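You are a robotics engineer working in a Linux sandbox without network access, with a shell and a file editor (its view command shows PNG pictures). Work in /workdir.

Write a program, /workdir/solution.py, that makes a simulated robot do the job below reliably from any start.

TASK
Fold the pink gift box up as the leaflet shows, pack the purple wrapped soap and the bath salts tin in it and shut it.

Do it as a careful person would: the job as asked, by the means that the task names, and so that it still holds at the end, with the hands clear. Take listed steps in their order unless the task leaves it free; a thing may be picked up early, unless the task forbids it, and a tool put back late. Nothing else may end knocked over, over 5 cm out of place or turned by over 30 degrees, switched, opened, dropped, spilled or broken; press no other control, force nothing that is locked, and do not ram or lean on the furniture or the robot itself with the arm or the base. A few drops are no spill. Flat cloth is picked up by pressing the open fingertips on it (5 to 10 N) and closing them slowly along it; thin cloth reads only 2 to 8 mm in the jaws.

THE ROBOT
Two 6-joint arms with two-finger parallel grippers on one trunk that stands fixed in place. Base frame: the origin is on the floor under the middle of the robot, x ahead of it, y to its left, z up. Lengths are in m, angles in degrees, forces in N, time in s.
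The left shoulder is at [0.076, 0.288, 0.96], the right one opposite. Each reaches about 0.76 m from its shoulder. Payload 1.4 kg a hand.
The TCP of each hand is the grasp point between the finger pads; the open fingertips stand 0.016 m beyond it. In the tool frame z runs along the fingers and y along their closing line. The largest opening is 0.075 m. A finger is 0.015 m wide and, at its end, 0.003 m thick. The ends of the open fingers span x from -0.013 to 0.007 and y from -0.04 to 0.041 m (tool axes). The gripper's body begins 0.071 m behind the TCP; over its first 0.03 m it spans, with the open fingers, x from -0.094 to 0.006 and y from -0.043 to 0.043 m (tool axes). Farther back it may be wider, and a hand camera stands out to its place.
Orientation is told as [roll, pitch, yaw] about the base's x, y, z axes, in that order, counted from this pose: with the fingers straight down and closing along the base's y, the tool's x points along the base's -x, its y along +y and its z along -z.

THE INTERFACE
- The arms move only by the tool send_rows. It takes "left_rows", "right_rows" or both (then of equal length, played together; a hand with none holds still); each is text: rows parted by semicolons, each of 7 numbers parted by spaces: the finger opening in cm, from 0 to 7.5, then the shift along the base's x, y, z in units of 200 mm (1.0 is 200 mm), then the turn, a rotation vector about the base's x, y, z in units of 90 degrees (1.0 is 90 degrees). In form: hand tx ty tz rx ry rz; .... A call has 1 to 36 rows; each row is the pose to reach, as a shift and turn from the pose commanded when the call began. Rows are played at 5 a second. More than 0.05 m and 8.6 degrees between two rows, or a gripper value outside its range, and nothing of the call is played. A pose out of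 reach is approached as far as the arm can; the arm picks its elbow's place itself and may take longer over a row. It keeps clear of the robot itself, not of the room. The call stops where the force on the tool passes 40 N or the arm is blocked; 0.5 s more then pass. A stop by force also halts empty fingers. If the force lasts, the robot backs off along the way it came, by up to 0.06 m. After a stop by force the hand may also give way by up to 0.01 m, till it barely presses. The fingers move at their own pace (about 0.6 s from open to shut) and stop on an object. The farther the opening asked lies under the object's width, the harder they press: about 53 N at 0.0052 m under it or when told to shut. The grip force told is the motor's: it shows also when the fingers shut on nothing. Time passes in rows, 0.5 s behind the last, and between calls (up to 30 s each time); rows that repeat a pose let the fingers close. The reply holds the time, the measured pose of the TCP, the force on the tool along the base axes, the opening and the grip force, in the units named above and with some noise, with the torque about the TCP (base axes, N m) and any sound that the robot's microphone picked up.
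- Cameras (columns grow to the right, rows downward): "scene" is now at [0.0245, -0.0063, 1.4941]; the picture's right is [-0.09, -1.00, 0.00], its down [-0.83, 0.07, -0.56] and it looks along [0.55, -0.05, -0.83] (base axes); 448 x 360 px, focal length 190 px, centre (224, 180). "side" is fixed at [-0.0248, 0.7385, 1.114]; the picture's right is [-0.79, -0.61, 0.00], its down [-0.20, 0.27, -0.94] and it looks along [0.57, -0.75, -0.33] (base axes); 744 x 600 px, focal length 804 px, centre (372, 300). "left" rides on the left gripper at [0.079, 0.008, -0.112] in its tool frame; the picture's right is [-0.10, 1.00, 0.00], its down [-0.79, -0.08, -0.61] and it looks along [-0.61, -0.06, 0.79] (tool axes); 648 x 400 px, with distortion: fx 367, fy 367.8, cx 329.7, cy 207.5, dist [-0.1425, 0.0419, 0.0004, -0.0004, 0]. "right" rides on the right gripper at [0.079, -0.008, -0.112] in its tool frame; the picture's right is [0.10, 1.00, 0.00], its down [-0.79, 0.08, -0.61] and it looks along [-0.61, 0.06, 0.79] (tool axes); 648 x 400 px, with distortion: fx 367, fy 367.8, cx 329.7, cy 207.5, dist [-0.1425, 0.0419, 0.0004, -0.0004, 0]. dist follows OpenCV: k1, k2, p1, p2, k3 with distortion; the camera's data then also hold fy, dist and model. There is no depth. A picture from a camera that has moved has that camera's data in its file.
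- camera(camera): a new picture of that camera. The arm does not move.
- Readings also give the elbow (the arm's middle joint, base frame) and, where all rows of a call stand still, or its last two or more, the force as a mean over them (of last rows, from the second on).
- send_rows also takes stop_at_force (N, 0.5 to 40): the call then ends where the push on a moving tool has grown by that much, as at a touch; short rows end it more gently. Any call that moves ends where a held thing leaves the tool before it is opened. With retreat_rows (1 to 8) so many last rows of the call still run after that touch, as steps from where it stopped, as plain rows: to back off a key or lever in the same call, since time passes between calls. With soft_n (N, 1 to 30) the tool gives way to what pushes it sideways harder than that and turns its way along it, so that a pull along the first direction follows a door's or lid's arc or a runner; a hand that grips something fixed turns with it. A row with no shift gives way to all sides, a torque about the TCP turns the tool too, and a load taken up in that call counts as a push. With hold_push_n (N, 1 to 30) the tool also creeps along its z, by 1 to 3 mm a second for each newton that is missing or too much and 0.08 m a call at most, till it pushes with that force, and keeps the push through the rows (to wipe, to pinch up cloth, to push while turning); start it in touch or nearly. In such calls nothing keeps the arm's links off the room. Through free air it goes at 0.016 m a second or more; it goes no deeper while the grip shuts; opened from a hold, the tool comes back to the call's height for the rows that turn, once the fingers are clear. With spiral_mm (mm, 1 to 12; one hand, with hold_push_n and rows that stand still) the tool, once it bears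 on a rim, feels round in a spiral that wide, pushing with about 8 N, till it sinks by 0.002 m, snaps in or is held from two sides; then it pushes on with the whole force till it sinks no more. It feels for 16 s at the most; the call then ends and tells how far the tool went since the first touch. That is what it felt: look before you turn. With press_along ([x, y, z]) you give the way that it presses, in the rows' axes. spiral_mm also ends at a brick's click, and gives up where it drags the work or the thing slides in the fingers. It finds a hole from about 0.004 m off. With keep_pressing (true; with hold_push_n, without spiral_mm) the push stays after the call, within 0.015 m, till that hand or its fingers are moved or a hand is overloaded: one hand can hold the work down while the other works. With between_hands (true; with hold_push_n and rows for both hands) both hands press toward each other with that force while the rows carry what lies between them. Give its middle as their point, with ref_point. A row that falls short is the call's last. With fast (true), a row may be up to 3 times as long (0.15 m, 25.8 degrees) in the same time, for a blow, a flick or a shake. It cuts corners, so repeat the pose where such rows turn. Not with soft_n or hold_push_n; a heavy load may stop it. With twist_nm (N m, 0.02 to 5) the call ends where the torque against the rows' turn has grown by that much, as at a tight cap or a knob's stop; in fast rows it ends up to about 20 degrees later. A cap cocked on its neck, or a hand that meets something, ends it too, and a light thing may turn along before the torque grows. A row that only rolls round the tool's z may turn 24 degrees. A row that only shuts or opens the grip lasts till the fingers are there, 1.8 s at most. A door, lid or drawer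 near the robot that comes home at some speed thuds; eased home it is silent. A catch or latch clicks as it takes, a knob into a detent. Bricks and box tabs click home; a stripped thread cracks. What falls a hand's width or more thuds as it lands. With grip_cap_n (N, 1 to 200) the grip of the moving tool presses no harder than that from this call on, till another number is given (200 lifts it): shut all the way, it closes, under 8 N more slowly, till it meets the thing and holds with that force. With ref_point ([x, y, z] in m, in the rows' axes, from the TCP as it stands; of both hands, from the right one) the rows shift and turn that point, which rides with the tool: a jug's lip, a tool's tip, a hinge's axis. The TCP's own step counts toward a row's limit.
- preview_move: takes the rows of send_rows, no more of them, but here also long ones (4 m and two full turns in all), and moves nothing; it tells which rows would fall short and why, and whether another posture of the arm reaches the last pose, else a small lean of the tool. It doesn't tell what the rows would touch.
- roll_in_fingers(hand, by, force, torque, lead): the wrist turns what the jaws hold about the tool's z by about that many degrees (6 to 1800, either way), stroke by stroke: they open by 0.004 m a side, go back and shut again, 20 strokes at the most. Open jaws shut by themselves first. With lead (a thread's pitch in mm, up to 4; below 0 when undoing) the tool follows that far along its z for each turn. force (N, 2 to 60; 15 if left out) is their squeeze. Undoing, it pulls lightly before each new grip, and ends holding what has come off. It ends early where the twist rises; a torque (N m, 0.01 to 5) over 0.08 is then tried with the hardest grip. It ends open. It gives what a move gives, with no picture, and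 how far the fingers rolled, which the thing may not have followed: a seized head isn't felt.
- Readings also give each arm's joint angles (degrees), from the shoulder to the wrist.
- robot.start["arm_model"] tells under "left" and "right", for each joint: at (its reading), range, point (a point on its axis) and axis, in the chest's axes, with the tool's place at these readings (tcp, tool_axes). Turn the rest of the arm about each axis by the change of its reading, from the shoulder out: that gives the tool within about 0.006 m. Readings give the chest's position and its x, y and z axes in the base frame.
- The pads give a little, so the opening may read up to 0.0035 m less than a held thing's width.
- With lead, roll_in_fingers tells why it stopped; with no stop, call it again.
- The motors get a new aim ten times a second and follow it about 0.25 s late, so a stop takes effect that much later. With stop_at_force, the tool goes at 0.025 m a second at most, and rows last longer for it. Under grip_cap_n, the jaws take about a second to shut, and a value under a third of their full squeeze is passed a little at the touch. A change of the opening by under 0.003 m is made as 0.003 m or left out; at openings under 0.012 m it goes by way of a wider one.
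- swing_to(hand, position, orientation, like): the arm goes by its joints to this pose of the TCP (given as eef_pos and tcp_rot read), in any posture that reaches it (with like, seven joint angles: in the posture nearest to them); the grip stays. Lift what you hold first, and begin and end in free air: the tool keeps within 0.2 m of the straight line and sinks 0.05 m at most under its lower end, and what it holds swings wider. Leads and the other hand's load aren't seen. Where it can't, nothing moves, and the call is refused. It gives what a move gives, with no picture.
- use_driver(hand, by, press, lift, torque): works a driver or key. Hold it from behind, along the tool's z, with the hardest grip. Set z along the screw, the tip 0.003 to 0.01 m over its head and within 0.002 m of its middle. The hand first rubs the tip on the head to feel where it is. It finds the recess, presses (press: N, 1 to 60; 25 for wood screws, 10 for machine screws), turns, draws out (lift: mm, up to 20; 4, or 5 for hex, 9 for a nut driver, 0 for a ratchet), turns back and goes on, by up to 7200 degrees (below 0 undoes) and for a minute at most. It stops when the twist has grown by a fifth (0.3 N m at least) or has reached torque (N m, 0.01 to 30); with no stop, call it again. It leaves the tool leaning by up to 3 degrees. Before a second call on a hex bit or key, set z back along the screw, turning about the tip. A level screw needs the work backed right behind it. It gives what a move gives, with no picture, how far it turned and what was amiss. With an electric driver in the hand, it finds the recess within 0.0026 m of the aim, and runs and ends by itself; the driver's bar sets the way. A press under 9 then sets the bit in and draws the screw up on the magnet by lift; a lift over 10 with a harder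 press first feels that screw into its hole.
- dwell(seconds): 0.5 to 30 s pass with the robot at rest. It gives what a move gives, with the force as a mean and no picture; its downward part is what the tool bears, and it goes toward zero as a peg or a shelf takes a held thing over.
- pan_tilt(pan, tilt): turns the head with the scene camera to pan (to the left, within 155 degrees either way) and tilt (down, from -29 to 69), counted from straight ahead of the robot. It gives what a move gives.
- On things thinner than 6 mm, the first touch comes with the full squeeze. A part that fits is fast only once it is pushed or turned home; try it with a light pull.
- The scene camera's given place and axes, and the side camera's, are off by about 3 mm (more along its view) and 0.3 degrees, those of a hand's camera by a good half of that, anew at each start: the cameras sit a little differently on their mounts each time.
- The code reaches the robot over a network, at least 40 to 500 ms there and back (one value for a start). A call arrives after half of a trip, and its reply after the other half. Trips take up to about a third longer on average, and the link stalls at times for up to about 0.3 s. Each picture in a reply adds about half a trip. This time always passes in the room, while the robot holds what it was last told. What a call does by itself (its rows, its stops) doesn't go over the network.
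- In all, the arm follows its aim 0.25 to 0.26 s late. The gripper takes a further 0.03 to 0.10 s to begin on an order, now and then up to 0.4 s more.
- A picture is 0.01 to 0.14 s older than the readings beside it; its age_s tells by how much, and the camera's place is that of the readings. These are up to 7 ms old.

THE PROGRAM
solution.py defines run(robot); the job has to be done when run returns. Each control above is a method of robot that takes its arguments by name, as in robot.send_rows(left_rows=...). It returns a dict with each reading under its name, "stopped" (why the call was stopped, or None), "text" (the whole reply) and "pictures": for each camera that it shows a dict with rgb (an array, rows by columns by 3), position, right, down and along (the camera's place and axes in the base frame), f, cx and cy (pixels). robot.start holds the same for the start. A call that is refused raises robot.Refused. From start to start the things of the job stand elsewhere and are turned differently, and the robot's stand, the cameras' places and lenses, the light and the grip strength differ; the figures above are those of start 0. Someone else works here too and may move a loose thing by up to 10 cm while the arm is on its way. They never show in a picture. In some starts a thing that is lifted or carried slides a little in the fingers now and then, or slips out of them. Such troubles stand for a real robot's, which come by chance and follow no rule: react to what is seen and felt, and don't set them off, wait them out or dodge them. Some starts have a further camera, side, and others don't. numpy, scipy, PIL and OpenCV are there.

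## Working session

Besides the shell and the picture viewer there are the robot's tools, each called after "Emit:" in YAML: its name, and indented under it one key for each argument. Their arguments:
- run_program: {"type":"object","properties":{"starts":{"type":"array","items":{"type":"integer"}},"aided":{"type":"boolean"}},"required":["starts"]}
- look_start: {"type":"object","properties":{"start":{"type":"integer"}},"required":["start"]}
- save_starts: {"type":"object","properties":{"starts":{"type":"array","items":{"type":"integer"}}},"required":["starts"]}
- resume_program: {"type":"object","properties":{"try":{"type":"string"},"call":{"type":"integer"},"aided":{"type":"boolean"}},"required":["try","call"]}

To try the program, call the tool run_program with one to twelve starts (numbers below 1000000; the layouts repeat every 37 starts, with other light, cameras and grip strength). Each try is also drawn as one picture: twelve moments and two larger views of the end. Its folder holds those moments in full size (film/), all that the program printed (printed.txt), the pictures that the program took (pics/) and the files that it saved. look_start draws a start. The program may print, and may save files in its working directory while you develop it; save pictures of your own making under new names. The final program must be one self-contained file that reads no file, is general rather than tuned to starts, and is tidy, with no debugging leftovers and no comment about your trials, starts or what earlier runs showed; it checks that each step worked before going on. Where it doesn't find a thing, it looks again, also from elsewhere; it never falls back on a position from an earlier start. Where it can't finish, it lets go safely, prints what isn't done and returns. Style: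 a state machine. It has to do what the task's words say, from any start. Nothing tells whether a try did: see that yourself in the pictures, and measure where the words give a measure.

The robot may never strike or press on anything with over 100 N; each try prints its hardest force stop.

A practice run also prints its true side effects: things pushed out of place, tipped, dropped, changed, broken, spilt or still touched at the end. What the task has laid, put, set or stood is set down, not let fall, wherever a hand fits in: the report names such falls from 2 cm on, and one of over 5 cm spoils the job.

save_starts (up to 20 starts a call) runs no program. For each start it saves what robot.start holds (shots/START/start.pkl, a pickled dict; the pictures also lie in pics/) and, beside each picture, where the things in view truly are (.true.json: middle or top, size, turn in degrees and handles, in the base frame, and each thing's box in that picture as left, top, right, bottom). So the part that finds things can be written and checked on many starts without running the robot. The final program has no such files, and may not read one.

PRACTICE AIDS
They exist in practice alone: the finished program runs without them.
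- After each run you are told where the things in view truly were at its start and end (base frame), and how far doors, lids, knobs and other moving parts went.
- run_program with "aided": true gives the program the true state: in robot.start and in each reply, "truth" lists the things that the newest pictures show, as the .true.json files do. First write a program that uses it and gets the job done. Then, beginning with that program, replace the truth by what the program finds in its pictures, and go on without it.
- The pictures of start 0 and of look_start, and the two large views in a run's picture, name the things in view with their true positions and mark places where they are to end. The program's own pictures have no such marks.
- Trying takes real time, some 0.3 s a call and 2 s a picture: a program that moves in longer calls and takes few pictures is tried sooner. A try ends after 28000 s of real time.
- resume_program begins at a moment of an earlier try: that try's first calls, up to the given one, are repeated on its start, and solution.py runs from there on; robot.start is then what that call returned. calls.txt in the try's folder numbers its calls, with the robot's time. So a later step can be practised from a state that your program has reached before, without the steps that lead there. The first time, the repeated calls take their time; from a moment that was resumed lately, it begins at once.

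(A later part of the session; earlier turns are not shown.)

```bash
cd /workdir; cat dev/plan.py; for e in 23 25 28 29 37 45; do echo "#### e$e"; cat dev/e$e.py; done; cat dev/mk.sh dev/out.sh dev/t5.py
```

```text
TABLE = 0.72
def spin(axis, angles):
    """Rotation matrices about one axis for many angles."""
    K = np.cross(np.eye(3), axis); a = np.asarray(angles)[..., None, None]
    return np.eye(3) + np.sin(a) * K + (1 - np.cos(a)) * (K @ K)
def place(T, P):
    return np.asarray(P) @ np.swapaxes(T[..., :3, :3], -1, -2) + T[..., None, :3, 3]
def all_links(c, q):
    T = np.eye(4); out = []
    for p, a, d in zip(c.point, c.axis, (q - c.q0).T):
        M = np.tile(np.eye(4), (len(d), 1, 1)); M[:, :3, :3] = spin(a, d); M[:, :3, 3] = p - M[:, :3, :3] @ p
        T = T @ M; out.append(T)
    return out
def arm_cloud(c, q, w):
    L = all_links(c, q); H = hand_points(w)
    wrist = c.point[5] + c.axis[5] * ((c.point[4] - c.point[5]) @ c.axis[5]); out = unit(c.axis[4] * ((c.point[4] - wrist) @ c.axis[4]))
    fore = [c.point[2] + (c.point[3] - c.point[2]) * t for t in (0, 0.2, 0.4, 0.6, 0.8, 1)]
    P = np.concatenate([place(L[5] @ c.tool, H), place(L[3], [wrist + out * 0.035, wrist + out * 0.06]), place(L[2], fore)], 1)
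    return P, np.r_[np.zeros(len(H)), 0.033, 0.033, [0.038] * 5, 0.045], np.r_[H[:, 2] > -0.045, np.zeros(8, bool)]
def slab(T, lo, hi):
    lo, hi = np.array(lo, float), np.array(hi, float)
    return inv(T @ frame(p=(lo + hi) / 2)), (hi - lo) / 2
def slab_gap(block, P):
    d = np.abs(P @ block[0][:3, :3].T + block[0][:3, 3]) - block[1]
    return np.linalg.norm(np.maximum(d, 0), axis=-1) + np.minimum(d.max(-1), 0)
def family(name):
    return {name}.union(*[family(k) for k, v in PANELS.items() if v[0] == name])
def panel_slabs(B, A, skip=()):
    return [slab(B @ folded(k, A), np.r_[np.min(v[3], 0), -1.5] / 1000, np.r_[np.max(v[3], 0), 1.5] / 1000) for k, v in PANELS.items() if k not in skip]
TRUNK = slab(np.eye(4), (-0.2, -0.15, 0.3), (0.125, 0.15, 1.5))
class Planner(Job):
    def furniture(s): return [s.table] + s.things
    def quality(s, h, T, w, panels=(), fingers=False, other=None):
        """Per pose: 1 and more is comfortable, below 0 is impossible."""
        c = s.real[h]; T = np.asarray(T); q = c.solve(T)[0]; score = np.minimum(c.margin(T) / 10, (np.radians(160) - q[:, 2]) / 0.2); ok = np.flatnonzero(score > -0.2)
        if not len(ok): return score
        P, r, tip = arm_cloud(c, q[ok], w); room = [(slab_gap(TRUNK, P) - r - 0.005).min(1) / 0.025]
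        room += [(np.linalg.norm(P[:, :-6, :2] - c.point[0, :2], axis=-1) - r[:-6] - 0.1).min(1) / 0.03]
        room += [(slab_gap(b, P) - r - 0.004).min(1) / 0.02 for b in s.things]
        room += [(slab_gap(s.table, P) - r - 0.003 + tip * (not fingers)).min(1) / 0.012] + [((slab_gap(b, P) - r - np.where(tip, 0.003, 0.008)) / np.where(tip, 0.005, 0.01)).min(1) for b in panels]
        score[ok] = np.minimum(score[ok], np.min(room, 0))
        if other is not None: score[ok] = np.minimum(score[ok], s.apart(h, q[ok], w, other))
        return score
    def cloud(s, h, T=None, w=None):
        P, r, _ = arm_cloud(s.real[h], s.real[h].solve([s.aim[h] if T is None else T])[0], s.grip[h] if w is None else w)
        return cKDTree(P[0, :-8]), P[0, -8:], r[-8:]
    def apart(s, h, q, w, other):
        P, r, _ = arm_cloud(s.real[h], q, w); tree, C, R = other
        d = np.minimum(tree.query(P, distance_upper_bound=0.15)[0], (np.linalg.norm(P[:, :, None] - C, axis=-1) - R).min(-1)) - r
        return (d.min(1) - 0.014) / 0.02
    def rank(s, options, w, panels=()):
        """options: dicts with h, poses, cost. Best first."""
        for h in HANDS:
            mine = [o for o in options if o['h'] == h]
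            if not mine: continue
            q = s.quality(h, np.concatenate([o['poses'] for o in mine]), w, panels)
            for o, v in zip(mine, np.split(q, np.cumsum([len(o['poses']) for o in mine])[:-1])):
                turns = np.abs(np.diff(s.real[h].solve(o['poses'])[0], axis=0)).max(initial=0) if v.min() > 0 else 0
                o['room'] = v.min() if turns < 2.0 else -1; o['score'] = min(o['room'], 1) + 0.05 * min(o['room'], 3) - o.get('cost', 0)
        return sorted(options, key=lambda o: -o['score'])
    def pair(s, holds, works, w):
        best = (-9, None, None)
        for a in [o for o in holds if o['room'] > 0][:40]:
            mine = [o for o in works if o['h'] != a['h'] and o['room'] > 0][:12]
            if not mine or a['score'] + mine[0]['score'] <= best[0]: continue
            other = s.cloud(a['h'], a['poses'][-1], 0.003)
            for b in mine:
                if a['score'] + b['score'] <= best[0]: break
                room = s.apart(b['h'], s.real[b['h']].solve(b['poses'])[0], w, other).min()
                score = a['score'] + b['score'] + 2 * min(room - 1, 0)
                if room > 0 and score > best[0]: best = (score, a, b)
        return best
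    def transit(s, h, T, w=None):
        """Through free air to T."""
        if h in s.unsure: s.unsure.discard(h); s.sync(h, s.aim[h])
        c = s.real[h]; w = s.grip[h] if w is None else w; wide = max(w, s.grip[h]); panels = panel_slabs(s.B, s.A); other = s.cloud(OTHER[h])
        q0, q1 = c.solve([s.aim[h], T])[0]; rng = np.random.default_rng(0)
        poses = lambda q: all_links(c, q)[-1] @ c.tool
        line = lambda *qs: np.concatenate([np.linspace(a, b, int(np.abs(b - a) @ [8, 8, 8, 4, 4, 3]) + 3)[1:] for a, b in zip(qs, qs[1:])])
        rate = lambda q: s.quality(h, poses(q), wide, panels, True, other)
        need = min(1, rate(np.array([q0, q1])).min() - 0.05); best = (-9, None)
        raised = lambda M, z: c.solve([frame(p=EZ * z) @ M])[0][0]
        routes = [()] + [(raised(s.aim[h], a), raised(T, b)) for a, b in ((0.04, 0.04), (0.08, 0.08), (0.02, 0.1), (0.1, 0.02), (0.14, 0.14))]
        home = c.solve([HOME[h]])[0][0]
        for i in range(150):
            t = np.sort(rng.uniform(0, 1, 2)); pull = rng.uniform(0, 0.8) * np.array([1, 1, 1, 1, 1, 0])
            routes.append(tuple(q + (home - q) * pull + rng.normal(0, 0.15, 6) + [0, -0.15, -0.1, 0, 0, 0] for q in q0 + t[:, None] * (q1 - q0)))
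        for via in routes:
            path = line(q0, *via, q1); room = rate(path).min()
            if room > best[0]: best = (room, path)
            if room >= need: break
        if best[0] < min(need, 0.3): P('== POOR TRANSIT', h, round(best[0], 2), round(need, 2))
        s.go(h, *[dict(T=M, grip=w) for M in poses(best[1])], step=0.04, astep=7.5)
    def park(s, h):
        if np.abs(s.aim[h] - HOME[h]).max() > 0.01: s.transit(h, HOME[h])
OTHER = dict(zip(HANDS, HANDS[::-1]))
HOME = {h: frame(DOWN, (0.30, 0.42 * m, 0.95)) for h, m in zip(HANDS, (1, -1))}
#### e23
def ear(b, n, top=145):
    a, o = with_holder(b, lambda B: b.rolls(n, 38, 3, top, B), [OTHER[n.split()[0]] + ' side'], 0.02)
    h = o['h']; b.park(h); b.grab(a); b.grab(o, 0.024); b.G = o['G']; P('held', b.look('held'))
    b.swing(h, o['H'], o['top'], push=0 * EZ); P('top', b.look('top'), b.wrench(h))
    b.call('dwell', seconds=10)
    b.swing(h, o['H'], o['top'] * 0.55, push=0 * EZ); b.drop(h, 0.02); b.drop(a['h']); b.rebox(); guess(b, n, o['top'] * 0.55)
def work(robot):
    b = begin(robot); guess(b, 'left side', 78)
    fold_flap(b, 'right side', 51.2, (-40, 0, 40))
    for n in ('left front ear', 'right back ear', 'left back ear', 'right front ear'): ear(b, n)
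#### e25
def work(robot):
    b = begin(robot)
    a, o = with_holder(b, b.fronts, ['right side'], 0.055, upright=True, tilt=('back wall', 10)); h, g = o['h'], a['h']; T = a['poses'][-1]
    b.park(h); b.grab(a); b.go(g, dict(T=T, push=-2 * EZ), step=0.005); P('held', b.look('held')); B0, T0 = b.B, b.true(g)
    b.transit(h, front_pose(o, 150, 60, 55, 0), 0.0)
    K = b.Hs('back wall'); b.go(g, K @ bend(-10) @ inv(K) @ T, astep=3, hold=1); P('tilted', b.look())
    b.at[h] = TIP
    def follow():
        M = b.true(g) @ inv(T0) @ B0; o['H'] = b.Hs('front wall', flat(M[0, 3], M[1, 3], np.arctan2(M[1, 0], M[0, 0]))); P('follow', fm(apply(inv(B0), M[:3, 3]) * 1000))
    row = lambda x, z, phi, w, F: dict(T=front_pose(o, x, z, phi, w), grip=w / 1000, push=o['H'][:3, :3] @ [np.real(F), 0, np.imag(F)])
    tip = lambda: b.at_now(h, o['H'], TIP + [0, o['flip'] * (b.last[h + '_grip_width'] / 2 + 0.0015), 0]).round(1)
    b.go(h, *[row(*k) for k in FRONT[:3]], step=0.012); P('under', tip(), b.look())
    b.go(g, T, dict(push=-10 * EZ), astep=3); P('flat', b.look()); follow()
    for i, j in ((3, 9), (9, 12), (12, 15)):
        b.go(h, *[row(*k) for k in FRONT[i:j]], step=0.008, hold=1); P(j, np.round(FRONT[j - 1][:2]), tip(), b.look(f'k{j}'), b.wrench(h))
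    follow(); down = 6
    for x, z, phi, w, F in FRONT[15:19]:
        for i in range(6):
            b.go(h, row(x, z, phi, min(55, w + 8), -1j * down), step=0.008, hold=1); P(np.round((x, z)), down, tip(), b.look(), b.wrench(h))
            if tip()[2] < z + 4: break
            down += 3
        b.look('k')
    b.go(h, row(-10, 16, 90, 7, -1j * down), step=0.004); P('in', tip(), b.look('in'), b.wrench(h))
    b.go(h, dict(grip=0.0, push=0 * EZ), hold=4); P('shut', tip(), b.look('shut'), b.wrench(h)); b.call('dwell', seconds=2)
    b.drop(h, 0.03); P('free', b.look('free')); b.drop(g); b.rebox(); b.look('end')
#### e28
def fine(b): b.shoot('side'); return ' '.join(f"{k}={b.truth[k]['now']:.1f}" for k in ('front wall', 'wall top', 'inner wall', 'left side', 'right side'))
def work(robot):
    b = begin(robot); H = b.Hs('front wall')
    opts = product(h=HANDS, flip=(1, -1), tau=(-30, -15, 0, 15, 30), y=(-20, 0, 20))
    for o in opts:
        p = lambda z: hand(H, 90, o['tau'], o['flip'], (-4, o['y'], z)); o.update(poses=[p(90), p(60), p(12)], cost=abs(o['tau']) / 100 + abs(o['y']) / 300)
    o = b.rank(opts, 0.03)[0]; P(brief(o)); h = o['h']
    b.transit(h, o['poses'][0], 0.03); b.go(h, o['poses'][1], o['poses'][2], hold=1, step=0.012); b.settle(h)
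    for f in (4, 7, 10, 15, 25, 60):
        b.go(h, dict(grip=0.0), hold=10, grip_cap_n=f); P(f, b.at_now(h, H, TIP).round(1), fine(b), b.wrench(h), b.last[h + '_grip_force'])
        b.go(h, dict(push=-10 * EZ), hold=2); P('  down', b.at_now(h, H, TIP).round(1), fine(b), b.wrench(h))
        b.go(h, dict(push=0 * EZ), dict(grip=0.02), hold=3); P('  open', fine(b))
    b.go(h, o['poses'][0]); P(b.look('free'))
#### e29
def fine(b): b.shoot('side'); return ' '.join(f"{k}={b.truth[k]['now']:.1f}" for k in ('front wall', 'wall top', 'inner wall', 'left side', 'right side'))
def work(robot):
    b = begin(robot); H = b.Hs('front wall')
    opts = product(h=HANDS, flip=(1, -1), tau=(-30, -15, 0, 15, 30), y=(-20, 0, 20))
    for o in opts:
        p = lambda z: hand(H, 90, o['tau'], o['flip'], (-5, o['y'], z)); o.update(poses=[p(90), p(60), p(54)], cost=abs(o['tau']) / 100 + abs(o['y']) / 300)
    o = b.rank(opts, 0.0)[0]; P(brief(o)); h = o['h']
    b.transit(h, o['poses'][0], 0.0); b.go(h, o['poses'][1], hold=1); b.settle(h); b.go(h, o['poses'][2], step=0.003)
    for f in (5, 10, 15, 20, 26):
        b.go(h, dict(push=-f * EZ), hold=2); P(f, b.at_now(h, H, TIP).round(1), fine(b), b.wrench(h))
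    b.go(h, dict(push=0 * EZ), o['poses'][0]); P(fine(b)); b.park(h); b.call('dwell', seconds=10); P(fine(b))
#### e37
def work(robot):
    b = begin(robot)
    b.arrange(lambda B: roll_plan(b, B)[0], 1.4); sc, a, o = roll_plan(b, b.B); P('==', sc, brief(a), brief(o)); g, h = a['h'], o['h']
    b.park(h); press(b, a, 15); b.at[h] = TIP
    b.transit(h, o['poses'][0], 0.0); aa = np.linspace(0, 90, 7)
    for T, al in zip(o['poses'][1:], aa):
        b.go(h, dict(T=T, push=rolled(b.B, al, 0)[:3, 1] * (3 + 5 * al / 90)), hold=1, step=0.01); b.show([h]); P(al, b.look(str(al)), b.wrench(h))
    b.call('dwell', seconds=15); P('held', b.look('held'))
    b.go(h, *[dict(T=T, push=0 * EZ) for T in o['poses'][-2:3:-1]], step=0.01); P(b.look('back'))
    b.go(h, frame(p=-rolled(b.B, 45, 0)[:3, 1] * 0.03) @ b.aim[h]); unpress(b, a); P('free', b.look('free')); b.call('dwell', seconds=5); P(b.look('later'), b.truth['pink gift box'])
#### e45
def plan(b, B):
    w0, l0, f0 = (b.A[k] for k in ('back wall', 'lid', 'lid flap')); S = lambda w, l, f=f0: {'back wall': w, 'lid': l, 'lid flap': f}
    corner = lambda A, d: apply(B @ folded('lid', A), (0, 0.2556, -0.0015)) + B[:3, :3] @ [0, d, -0.015]
    on = lambda w, l, y, lean=35: (S(w, l), spot(B, S(w, l), 'lid', 0, 122.7 + y, -2), lean); A0, A1 = S(w0, l0), S((w0 + 72) / 2, (l0 + 18) / 2)
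    keys = [(A0, corner(A0, 0.04), 35), (A0, corner(A0, 0.01), 35), (A1, corner(A1, 0.008), 35), on(72, 18, 110), on(84, 28, 92), on(90, 40, 72), on(90, 52, 65), on(90, 63, 64), on(90, 72, 65, 30), on(90, 80, 66, 26), on(90, 90, 66, 21)]
    H = B @ crease('back wall'); hs = product(h=HANDS, flip=(1, -1), tau=(-30, -15, 0, 15, 30))
    for o in hs:
        o['all'] = [hand(H, 90 - lean, o['tau'], o['flip'], apply(inv(H), p) * 1000, TIP + [0, o['flip'] * 0.039, 0]) for A, p, lean in keys]
        o.update(poses=o['all'][::-1][:3] + o['all'][:9], cost=abs(o['tau']) / 150 + max(0, 0.5 - min(box_room(T[None], 0.075, B, {**b.A, **k[0]}, ('lid', 'lid flap', 'back wall'), ('left back ear', 'right back ear'))[0] for T, k in zip(o['all'], keys))))
    hs = b.rank(hs, 0.075)
    at = lambda A, off=0: (B, A, spot(B, A, 'lid flap', 0, 255.6 + 29, off))
    p = lambda y, z: apply(B, (0, y / 1000, z / 1000)); A2 = S(90, 63)
    ws = touches(b, [(B, A0, p(-100, 60)), (B, A2, p(-77, 42)), (B, A2, p(-112, 55)), (B, A2, p(-110, 105)), at(S(90, 63), 6), at(S(90, 63, 85)), at(S(90, 63, 114)), at(S(90, 72, 110))], ('lid flap', 'front wall', 'wall top', 'inner wall'))
    return b.pair(hs, ws, 0.0)
def work(robot):
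    b = begin(robot)
    for k in SIDES: b.A.setdefault(k, 89)
    b.arrange(lambda B: plan(b, B)[0], 1.3)
    sc, a, o = plan(b, b.B); L, F = a.pop('all'), o['poses']; P('==', sc, brief(a), brief(o)); g, h = a['h'], o['h']; f0 = b.A['lid flap']
    b.at[h] = TIP; front, rear = (TIP + [0, m * a['flip'] * 0.0375, 0] for m in (1, -1)); b.at[g] = front; B = b.B; Y = B[:3, 1]
    def note(s): b.show([g, h]); P(s, b.look(s), fm(b.at_now(g, B, front)), fm(b.at_now(g, B, rear)))
    b.transit(h, F[0], 0.0); b.go(h, F[1], step=0.01); b.transit(g, L[0], 0.075); b.go(g, L[1], step=0.01)
    for i, push in ((2, -0.5 * Y), (3, -Y), (4, -1.5 * Y), (5, -2 * Y - 0.5 * EZ), (6, -1.5 * Y - EZ), (7, -Y - 1.5 * EZ)): b.go(g, dict(T=L[i], push=push), step=0.008, hold=1); note(f'L{i}')
    b.A.update({'back wall': 90, 'lid': 63}); b.go(g, dict(push=-1.5 * EZ)); b.go(h, *F[2:5], step=0.012); note('ready'); b.at[g] = rear
    S = lambda l, f: {'back wall': 90, 'lid': l, 'lid flap': f}; put = lambda T, p: frame(T[:3, :3], p - T[:3, :3] @ TIP); extra = {g: np.zeros(3), h: np.zeros(3)}
    for l, f, T in [(63, f, L[7]) for f in np.linspace(f0, 114, 5)[1:]] + [(72, 112, L[8])]:
        A = S(l, f); n = (B @ folded('lid flap', A))[:3, 2] * 0.0036 * (f - f0) / 0.029 * 0.8
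        goal = {h: (put(F[0], spot(B, A, 'lid flap', 0, 255.6 + 29)), n), g: (T, -Y * (0.5 + 0.8 * (n @ Y)) - 1.5 * EZ)}
        for i in range(3):
            b.move({k: [dict(T=T, push=p + extra[k])] for k, (T, p) in goal.items()}, step=0.004, quiet=True)
            e = {k: apply(b.aim[k], TIP) - apply(b.true(k), TIP) for k in goal}
            if max(np.linalg.norm(v) for v in e.values()) < 0.003: break
            for k in goal: extra[k] = np.clip(extra[k] + e[k] * [120, 120, 300], -4, 4)
        note(f'{l} {f:.0f}')
    b.at[g] = front; b.go(g, dict(T=L[9], push=b.push[g] - 6 * EZ), step=0.004, hold=1); note('in')
    b.move({h: [dict(push=0 * EZ), frame(p=-Y * 0.02) @ b.aim[h]], g: [dict(push=-Y - 6 * EZ)]}, step=0.01, quiet=True); note('off')
    b.go(g, dict(T=L[10], push=-Y - 12 * EZ), step=0.004, hold=2); note('press'); b.park(h); b.call('dwell', seconds=20)
    b.go(g, dict(push=0 * EZ), back_off(b.aim[g], 50), step=0.01); note('free'); b.park(g); b.call('dwell', seconds=30); note('end')
#!/bin/bash
cd /workdir; cat dev/base.py dev/armmodel.py dev/rob.py dev/box.py dev/body.py dev/prim.py dev/plan.py dev/ops.py dev/$1.py > solution.py; shift; python3 dev/dry.py "$@"
#!/bin/bash
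cd /workdir; d=$(ls -d runs/* | tail -1); echo $d $(tail -1 $d/calls.txt); cat $d/out.txt | tail -n +3 | sed -E '/^#[0-9]+ \|/s/\| [a-z]+=.*//; s/(fw|iw|lfe|rfe|ls|rs|wt|lbe|rbe)=(8[89]|90) //g' | cut -c1-${1:-200}
exec(open('dev/t3.py').read().split('for key,obs')[0]); exec(open('dev/flatfit.py').read())
log=pickle.load(open('runs/012_start0/log.pkl','rb'))
for key,obs in data.items():
    ch=mk(obs[0]['ch']); obs=[o for o in obs if o['n']>100]
    for o in obs: o['q'],_=ch.ik(o['tool'],o['q'])
    Mm=obs[0]['M']
    def res(x,raw=False):
        out=[]
        for o in obs:
            T=ch.fk(o['q']+x[:6])@frame(turn(x[9:12]),x[6:9])
            Bx=o['B']@frame(turn(x[15:18]),x[12:15])
            out.append(gap(T,Bx@inv(o['C'])@inv(Mm)))
        out=np.array(out)
        if raw: return out
        return np.r_[(out/np.repeat([0.0007,0.003],3)).ravel(),x[:6]/0.05,x[6:9]/0.002,x[9:12]/0.005,x[12:15]/0.02,x[15:18]/0.03]
    x=least_squares(res,np.zeros(18),loss='soft_l1').x; r=res(x,True)
    print(key,'rms',(r[:,:3].std(0)*1000).round(1),np.degrees(r[:,3:].std(0)).round(2),'dq',np.degrees(x[:6]).round(1),'mount',(x[6:9]*1000).round(1),np.degrees(x[9:12]).round(1),'blank',(x[12:15]*1000).round(1),np.degrees(x[15:18]).round(2))
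    if key==(0,'left'):
        print(np.degrees([o['q'] for o in obs]).round(0))
        B=obs[0]['B']@frame(turn(x[15:18]),x[12:15])
        for name,k,r,cmd in log:
            if name=='camera' and k['camera']=='left':
                st=r['state']; T=frame(from_rpy(st['left_tcp_rot']),st['left_eef_pos']); q,_=ch.ik(T,np.radians(st['left_joint angles'])[ch.used])
                Tt=ch.fk(q+x[:6])@frame(turn(x[9:12]),x[6:9]); print(apply(inv(B)@Tt,[0,-.03,.016])*1000)
```

```bash
cd /workdir; for e in 38 39 40 41 42 44; do echo "#### e$e"; cat dev/e$e.py; done; echo; cat dev/dry.py; cat dev/v1.py; ls runs | tr '\n' ' '; cat shots/0/pics/000_scene.true.json | head -c 2500
```

```text
#### e38
def work(robot):
    b = begin(robot)
    fold_flap(b, 'lid flap', 42.4, (-20, 0, 20), 108)
    set_down(b)
    if DRY: b.A['back wall'] = 42
    items = [('purple wrapped soap', 0.052, (-0.028, 0.005), lambda a: (a, a + np.pi), (np.pi / 2, -np.pi / 2)), ('bath salts tin', 0.056, (0.036, 0.005), lambda a: np.arange(12) * np.pi / 6, (0, np.pi))]
    b.arrange(lambda B: min(packs(b, B, *i)['score'] for i in items), 0.6)
    for i in items: pack(b, *i)
    b.park('left'); b.park('right'); b.rebox(); b.look('end')
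#### e39
def work(robot):
    b = begin(robot)
    for k in SIDES: b.A.setdefault(k, 89)
    b.arrange(lambda B: close_plan(b, B)[0], 1.0); sc, a, o = close_plan(b, b.B); P('==', sc, brief(a), brief(o)); g, h = a['h'], o['h']; L, F = a['poses'], o['poses']
    b.at[h] = b.at[g] = TIP; B = b.B; Y = B[:3, 1]; f0 = b.A['lid flap']; P('==', (B[:3, :3].T @ F[0][:3, :3]).round(2).tolist())
    def note(s): b.show([g, h]); P(s, b.look(s), fm(B[:3, :3].T @ b.push[g]), fm(B[:3, :3].T @ b.push[h]))
    b.transit(h, F[0], 0.0); b.go(h, F[1], step=0.01); b.transit(g, L[0], 0.0); b.go(g, L[1], step=0.01)
    b.go(g, *[dict(T=L[i], push=push) for i, push in ((2, -Y), (3, -1.5 * Y), (4, -1.5 * Y), (5, -1.5 * Y - EZ), (6, -1.5 * Y - 2 * EZ), (7, -1.0 * Y - 2.5 * EZ))], step=0.008, hold=1); note('L7')
    b.go(h, *F[2:5], step=0.012); b.settle(h); note('F4')
    S = lambda l, f: {'back wall': 90, 'lid': l, 'lid flap': f}; put = lambda T, p: frame(T[:3, :3], p - T[:3, :3] @ TIP); extra = {g: np.zeros(3), h: np.zeros(3)}
    for l, f in [(63, f) for f in np.linspace(f0, 112, 6)] + [(67, 114), (71, 112), (75, 108), (78, 104)]:
        A = S(l, f); n = (B @ folded('lid flap', A))[:3, 2] * 0.0036 * (f - f0) / 0.032 * 0.8
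        goal = {h: (put(F[0], spot(B, A, 'lid flap', 0, 255.6 + 33)), n), g: (put(L[0], spot(B, A, 'lid', 0, 122.7 + 34)), -Y * (1 + 0.7 * (n @ Y)) - 2.5 * EZ)}
        for i in range(3):
            b.move({k: [dict(T=T, push=p + extra[k])] for k, (T, p) in goal.items()}, step=0.004, quiet=True)
            e = {k: apply(b.aim[k], TIP) - apply(b.true(k), TIP) for k in goal}
            if max(np.linalg.norm(v) for v in e.values()) < 0.002: break
            for k in goal: extra[k] = np.clip(extra[k] + e[k] * [120, 120, 300], -4, 4)
        note(f'{l} {f:.0f}')
    T = b.aim[h]; up = lambda T, y, z: frame(p=Y * y / 1000 + EZ * z / 1000) @ T
    b.move({h: [dict(push=0 * EZ), up(T, -15, 8), up(T, -10, 50)], g: [dict(push=-Y - 4 * EZ)]}, step=0.012, quiet=True); note('off')
    b.go(h, up(T, 25, 50), step=0.012); note('top')
    b.move({h: [dict(T=up(T, 23, 20), push=-2 * EZ)], g: [dict(push=-Y - 2 * EZ)]}, step=0.005, quiet=True); b.go(g, dict(push=0 * EZ), up(b.aim[g], 20, 40)); note('p1')
    b.go(h, dict(T=put(T, apply(B, (0, -0.04, 0.056))), push=-8 * EZ), step=0.005, hold=2); note('p2'); b.call('dwell', seconds=15)
    b.go(h, dict(push=0 * EZ), up(T, 0, 50)); note('free'); b.park(h); b.park(g); b.call('dwell', seconds=30); note('end')
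#### e40
def work(robot):
    b = begin(robot)
    fold_flap(b, 'lid flap', 42.4, (-20, 0, 20), 168)
    b.call('dwell', seconds=30); b.rebox()
    f0 = b.A['lid flap'] if not DRY else 95; B = b.B; S = lambda f: {'lid flap': f}
    key = lambda f, off=0: (B, S(f), spot(B, S(f), 'lid flap', 0, 255.6 + 30, off))
    aa = np.linspace(f0, 176, 7)
    ws = touches(b, [key(f0, 15)] + [key(a) for a in aa], ('lid flap', 'lid')); o = ws[0]; P('==', brief(o)); h = o['h']
    p = apply(B, (0, 0.15, 0.0015)); hs = touches(b, [(B, {}, p + EZ * 0.07), (B, {}, p)], ('lid',), hands=[OTHER[h]])
    sc, a, o = b.pair(hs, ws, 0.0); P('==', sc, brief(a), brief(o))
    b.park(h); press(b, a, 15); b.at[h] = TIP; b.transit(h, o['poses'][0], 0.0)
    for T, f in zip(o['poses'][1:], aa):
        b.go(h, dict(T=T, push=(B @ folded('lid flap', S(f)))[:3, 2] * 0.0036 * (f - f0) / 0.03), hold=1, step=0.01); b.show([h]); P(f, b.look(str(f)))
    b.call('dwell', seconds=30); P('held', b.look('held'))
    b.go(h, *[dict(T=T, push=0 * EZ) for T in o['poses'][-2::-1]], step=0.01); P('back', b.look('back'))
    for i in range(3): b.call('dwell', seconds=30); P('later', b.look())
#### e41
def work(robot):
    b = begin(robot)
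    fold_flap(b, 'lid flap', 42.4, (-20, 0, 20), 168)
    set_down(b)
    if DRY: b.A['back wall'] = 36
    for k in SIDES: b.A.setdefault(k, 89)
    shut(b)
#### e42
def work(robot):
    b = begin(robot, up=['left']); b.call('dwell', seconds=5); b.rebox()
    if b.tilt: set_down(b)
    if DRY: b.A['back wall'] = 36
    for k in SIDES: b.A.setdefault(k, 89)
    b.arrange(lambda B: min(packs(b, B, *i)['score'] for i in ITEMS), 0.6)
    for i in ITEMS: pack(b, *i)
    b.park('left'); b.park('right'); b.rebox()
    shut(b)
#### e44
def plan(b, B):
    w0, l0, f0 = (b.A[k] for k in ('back wall', 'lid', 'lid flap')); S = lambda w, l, f=f0: {'back wall': w, 'lid': l, 'lid flap': f}
    corner = lambda A, d: apply(B @ folded('lid', A), (0, 0.2556, -0.0015)) + B[:3, :3] @ [0, d, -0.015]
    on = lambda A, y: (B, A, spot(B, A, 'lid', 0, 122.7 + y)); A0, A1 = S(w0, l0), S((w0 + 72) / 2, (l0 + 18) / 2)
    lid = [(B, A0, corner(A0, 0.035)), (B, A0, corner(A0, 0.006)), (B, A1, corner(A1, 0.006))] + [on(S(w, l), 105) for w, l in ((72, 18), (84, 28), (90, 40), (90, 52), (90, 63), (90, 72), (90, 80), (90, 90))]
    at = lambda A, off=0: (B, A, spot(B, A, 'lid flap', 0, 255.6 + 31, off))
    ws = touches(b, [at(S(90, 63), 30), at(S(90, 63), 6), at(S(90, 63, 116)), at(S(90, 72, 110)), at(S(90, 75, 108))], ('lid flap', 'front wall', 'wall top', 'inner wall'))
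    best = (-9, None, None)
    for h in HANDS:
        hs = touches(b, lid, ('lid', 'lid flap'), hands=[h])
        for o in hs: o['all'] = o.get('poses'); o['poses'] = o.get('poses', [])[:9]
        r = b.pair(hs, ws, 0.0)
        if r[0] > best[0]: best = r
    return best
def work(robot):
    b = begin(robot)
    for k in SIDES: b.A.setdefault(k, 89)
    sc, a, o = plan(b, b.B); L, F = a.pop('all'), o['poses']; P('==', sc, brief(a), brief(o)); g, h = a['h'], o['h']
    b.at[g] = b.at[h] = TIP; B = b.B; Y = B[:3, 1]
    def note(s): b.show([g, h]); P(s, b.look(s))
    b.transit(g, L[0], 0.0); b.go(g, L[1], step=0.01)
    b.go(g, *[dict(T=L[i], push=push) for i, push in ((2, -0.5 * Y), (3, -Y), (4, -Y), (5, -Y - 0.5 * EZ), (6, -Y - EZ), (7, -Y - EZ))], step=0.008, hold=1); note('63')
    b.A.update({'back wall': 90, 'lid': 63}); b.transit(h, F[0], 0.0); b.go(h, F[1], step=0.01); note('ready')
    b.move({h: [dict(T=F[2], push=2.5 * Y)], g: [dict(push=-2.5 * Y - EZ)]}, step=0.004, hold=1, quiet=True); note('tucked')
    b.move({h: [F[3]], g: [L[8]]}, step=0.004, hold=1, quiet=True); note('72')
    b.move({h: [F[4]], g: [dict(T=L[9], push=-2.5 * Y - 2 * EZ)]}, step=0.004, hold=1, quiet=True); note('in')
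    b.go(h, dict(push=0 * EZ), F[0]); b.go(g, dict(T=L[10], push=-Y - 4 * EZ), step=0.005, hold=1); note('down')
    b.go(g, dict(push=-15 * EZ), hold=2); note('press'); b.park(h); b.call('dwell', seconds=20)
    b.go(g, dict(push=0 * EZ), frame(p=EZ * 0.06) @ b.aim[g], step=0.01); note('free'); b.park(g); b.call('dwell', seconds=30); note('end')

import sys, pickle, os, numpy as np
src = open('/workdir/solution.py').read()
os.makedirs('/tmp/dry', exist_ok=True); os.chdir('/tmp/dry')
g = {}; exec(compile(src, 'solution.py', 'exec'), g)
import json
class Fake:
    def __init__(s, start):
        s.start = dict(start); s.st = {k: v for k, v in start.items() if k not in ('pictures',)}; s.pics = start['pictures']
        s.ch = {h: g['Chain'](g['ARM_MODEL'][h], np.array([0, 0, 0.96])) for h in g['HANDS']}
        s.T = {h: g['frame'](g['from_rpy'](start[h + '_tcp_rot']), start[h + '_eef_pos']) for h in g['HANDS']}
        s.q = {h: np.radians(start[h + '_joint angles'])[s.ch[h].used] for h in g['HANDS']}
        s.rows = 0
    def put(s, h, T):
        s.q[h], e = s.ch[h].ik(T, s.q[h]); s.T[h] = T
        s.st[h + '_eef_pos'] = T[:3, 3].tolist(); s.st[h + '_tcp_rot'] = g['to_rpy'](T[:3, :3]).tolist(); s.st[h + '_joint angles'] = np.insert(np.degrees(s.q[h]), 2, 0).tolist()
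    def reply(s): return {**s.st, 'stopped': None, 'text': ''}
    def send_rows(s, left_rows=None, right_rows=None, **k):
        for h, rows in (('left', left_rows), ('right', right_rows)):
            if not rows: continue
            A = s.T[h]; Q = []
            for r in rows.split(';'):
                v = np.array(r.split(), float); T = g['frame'](g['turn'](v[4:] * np.pi / 2) @ A[:3, :3], A[:3, 3] + v[1:4] * 0.2)
                d = g['gap'](T, s.T[h])
                if np.linalg.norm(d[:3]) > 0.05 or np.degrees(np.linalg.norm(d[3:])) > 8.6: g['P']('ROW TOO LONG', h, d)
                s.put(h, T); s.st[h + '_grip_width'] = v[0] / 100; s.rows += 1; Q.append(np.degrees(s.q[h]))
            if '-q' in sys.argv: g['P']('   q', h, Q[-1].round(0))
        return s.reply()
    def swing_to(s, hand, position, orientation, **k): s.put(hand, g['frame'](g['from_rpy'](orientation), position)); return s.reply()
    def dwell(s, **k): return s.reply()
    def pan_tilt(s, **k): return s.reply()
    def camera(s, camera): return dict(pictures={camera: s.pics[camera]}, text='', truth=s.st['truth'])
st = pickle.load(open('/workdir/shots/0/start.pkl', 'rb'))
tr = {}
for c in ('scene', 'side', 'left'):
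    d = json.load(open(f'/workdir/shots/0/pics/000_{c}.true.json'))
    for t in (d if isinstance(d, list) else d['things']): tr[t['name']] = t
st['truth'] = list(tr.values())
if os.environ.get('FROM'):
    run, n = os.environ['FROM'].split(':'); log = pickle.load(open(f'/workdir/runs/{run}/log.pkl', 'rb'))
    for name, k, r, cmd in log[:int(n)]:
        for t in r.get('truth', []): tr[t['name']] = t
        if 'left_eef_pos' in r: st.update({a: b for a, b in r.items() if a not in ('pic', 'state')})
    st['truth'] = list(tr.values())
f = Fake(st); g['run'](f); g['OUT'].close()
for l in open('out.txt'):
    if '-v' in sys.argv or 'UNREACH' in l or 'TOO LONG' in l or l.startswith('   q') or l.startswith('=='): print(l.rstrip()[:200])
print('rows', f.rows)
exec(open('/workdir/dev/lib.py').read()); exec(open('/workdir/dev/armmodel.py').read())
old = {}; exec(open('/workdir/dev/base.py').read() + open('/workdir/dev/rob.py').read().replace("open('out.txt', 'w')", 'None'), old)
ims = []; SETS = []
for run in ('064', '065', '063', '066'):
    log = pickle.load(open(f'/workdir/runs/{run}_start0/log.pkl', 'rb')); T = {}; views = []
    for n, k, r, c in log:
        for t in r.get('truth', []): T[short(t['name'])] = t
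        if n == 'camera' and k['camera'] in HANDS:
            h = k['camera']; st = r['state']; ch = Chain(ARM_MODEL[h], np.array([0, 0, 0.96])); x = old['DQ0'][h]
            read = frame(from_rpy(st[h + '_tcp_rot']), st[h + '_eef_pos']); q = ch.solve([read])[0][0]; p = r['pic']
            mount = inv(read) @ frame(square([p['right'], p['down'], p['along']]), p['position'])
            tool = ch.adjusted(x[:6], frame(turn(x[15:18]), x[12:15])).poses(q)[0]
            v = View(p, tool @ frame(turn(x[9:12]), x[6:9]) @ mount)
            for part in hand_parts(st[h + '_grip_width'])[:3]: v.hide(apply(tool, part))
            views.append(v)
    A = {k: T[k]['now'] if k in T else 0.0 for k in PANELS}; t = T['pink gift box']
    if run == '066': A.update({k: 90 for k in A if k not in T and k != 'base'})
    box = Box(lying(*t['centre'][:2], t['yaw']), A)
    if t['tilt']:
        box = box.bent({'base': A['back wall'], 'back wall': 0}); box = box.at(shift(np.r_[(t['centre'] - box.point(0, 0, 0, 'base'))[:2], 0]) @ box.place)
    SETS.append((box, views))
if __name__ == '__main__' and sys.argv[0].endswith('v1.py'):
  for box, views in SETS:
    t0 = time.time(); r = refine(views, box, 0.004, dict.fromkeys(PANELS, 3.0), (0.0015, 0.4))
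    print(round(time.time() - t0, 2), r.count, round(r.share, 2), gap(r.box.place, box.place) * 1000, '\n  true', angles(box.angle), '\n  fit ', angles(r.box.angle), '\n  doubt', np.array(list(r.doubt.values())).round(1))
    for a, b in zip(views, r.views): print('   ', (gap(b.pose, a.pose) * np.repeat([1000, 57.3], 3)).round(1))
    t0 = time.time(); views[0].agreement(box); print(time.time() - t0)
    ims += [overlay(r.views[i], r.box) for i in ((0, 3, 5) if len(views) > 3 else (0, 1, 2))]
  sheet(ims, 3, 2000)
003_start0 004_start0 004_start18 004_start31 004_start32 005_start0 006_start0 007_start0 008_start0 009_start0 010_start0 011_start0 012_start0 013_start0 014_start0 015_start0 016_start0 017_start0 018_start0 019_start0 020_start0 021_start0 022_start0 023_start0 024_start0 025_start0 026_start0 027_start0 028_start0 029_start0 030_start0 031_start0 032_start0 033_start0 034_start0 035_start0 036_start0 037_start0 038_start0 039_start0 040_start0 041_start0 042_start0 043_start0 044_start0 045_start0 046_start0 047_start0 048_start0 049_start0 050_start0 051_start0 052_start0 053_start0 054_start0 055_start0 056_start0 057_start0 058_start0 059_start0 060_start0 061_start0 062_start0 063_start0 064_start0 065_start0 066_start0 {"time_s": 0.0, "things": [{"name": "pink gift box", "centre": [0.462, 0.098, 0.721], "size": [0.163, 0.143, 0.003], "yaw": -14.0, "tilt": 0, "foot_top_z": [0.72, 0.723], "box": [173, 182, 211, 215]}, {"name": "purple wrapped soap", "centre": [0.556, -0.25, 0.734], "size": [0.084, 0.052, 0.02], "yaw": -80.0, "tilt": 0, "foot_top_z": [0.724, 0.744], "box": [253, 166, 273, 180]}, {"name": "pink gift box inside", "top": [0.463, 0.1, 0.723], "size": [0.136, 0.106], "yaw": -14.0}, {"name": "bath salts tin", "centre": [0.47, -0.258, 0.734],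 "size": [0.056, 0.056, 0.021], "yaw": -84.0, "tilt": 0, "foot_top_z": [0.724, 0.745], "box": [263, 181, 275, 193]}, {"name": "pink gift box left side", "centre": [0.358, 0.124, 0.721], "moves": "turns", "axis": [0.23, 0.97, 0.0], "pivot": [0.383, 0.118, 0.721], "now": -0.0, "shut_open": [90.0, 0.0], "box": [170, 211, 204, 226]}, {"name": "pink gift box left front ear", "centre": [0.335, 0.029, 0.721], "handles": [[0.34, 0.004, 0.721]], "moves": "turns", "axis": [-0.97, 0.23, 0.0], "pivot": [0.341, 0.057, 0.721], "now": -0.0, "shut_open": [90.0, 0.0], "box": [201, 216, 217, 227]}, {"name": "pink gift box front wall", "centre": [0.439, 0.004, 0.721], "moves": "turns", "axis": [-0.97, 0.23, 0.0], "pivot": [0.445, 0.029, 0.721], "now": -0.0, "shut_open": [90.0, 0.0], "box": [204, 184, 222, 217]}, {"name": "pink gift box left back ear", "centre": [0.381, 0.218, 0.721], "handles": [[0.396, 0.237, 0.721]], "moves": "turns", "axis": [0.97, -0.23, 0.0], "pivot": [0.373, 0.19, 0.721], "now": 0.0, "shut_open": [90.0, 0.0], "box": [158, 210, 173, 221]}, {"name": "pink gift box wall top", "centre": [0.432, -0.024, 0.721], "moves": "turns", "axis": [-0.97, 0.23, 0.0], "pivot": [0.433, -0.021, 0.721], "now": -0.0, "shut_open": [90.0, 0.0], "box": [216, 186, 223, 216]}, {"name": "pink gift box inner wall", "centre": [0.426, -0.052, 0.721], "handles": [[0.422, -0.068, 0.721]], "moves": "turns", "axis": [-0.97, 0.23, 0.0], "pivot": [0.432, -0.027, 0.721], "now": -0.0, "shut_open": [90.0, 0.0], "box": [218, 186, 233, 217]}, {"name": "pink gift box back wall", "centre": [0.485, 0.193, 0.721], "moves": "turns", "axis": [0.97, -0.23, 0.0], "pivot": [0.479, 0.168, 0.721], "now": -0.0, "shut_open": [90.0, 0.0], "box": [161, 193, 178, 211]}, {"name": "pink gift box right side", "centre": [0.566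, 0.073, 0.721], "moves": "turns", "axis": [-0.23, -0.97, 0.0], "pivot": [0.541, 0.079, 0.721], "now": -0.0, "shut_open": [90.0, 0.0], "box": [198, 174, 212, 1
```

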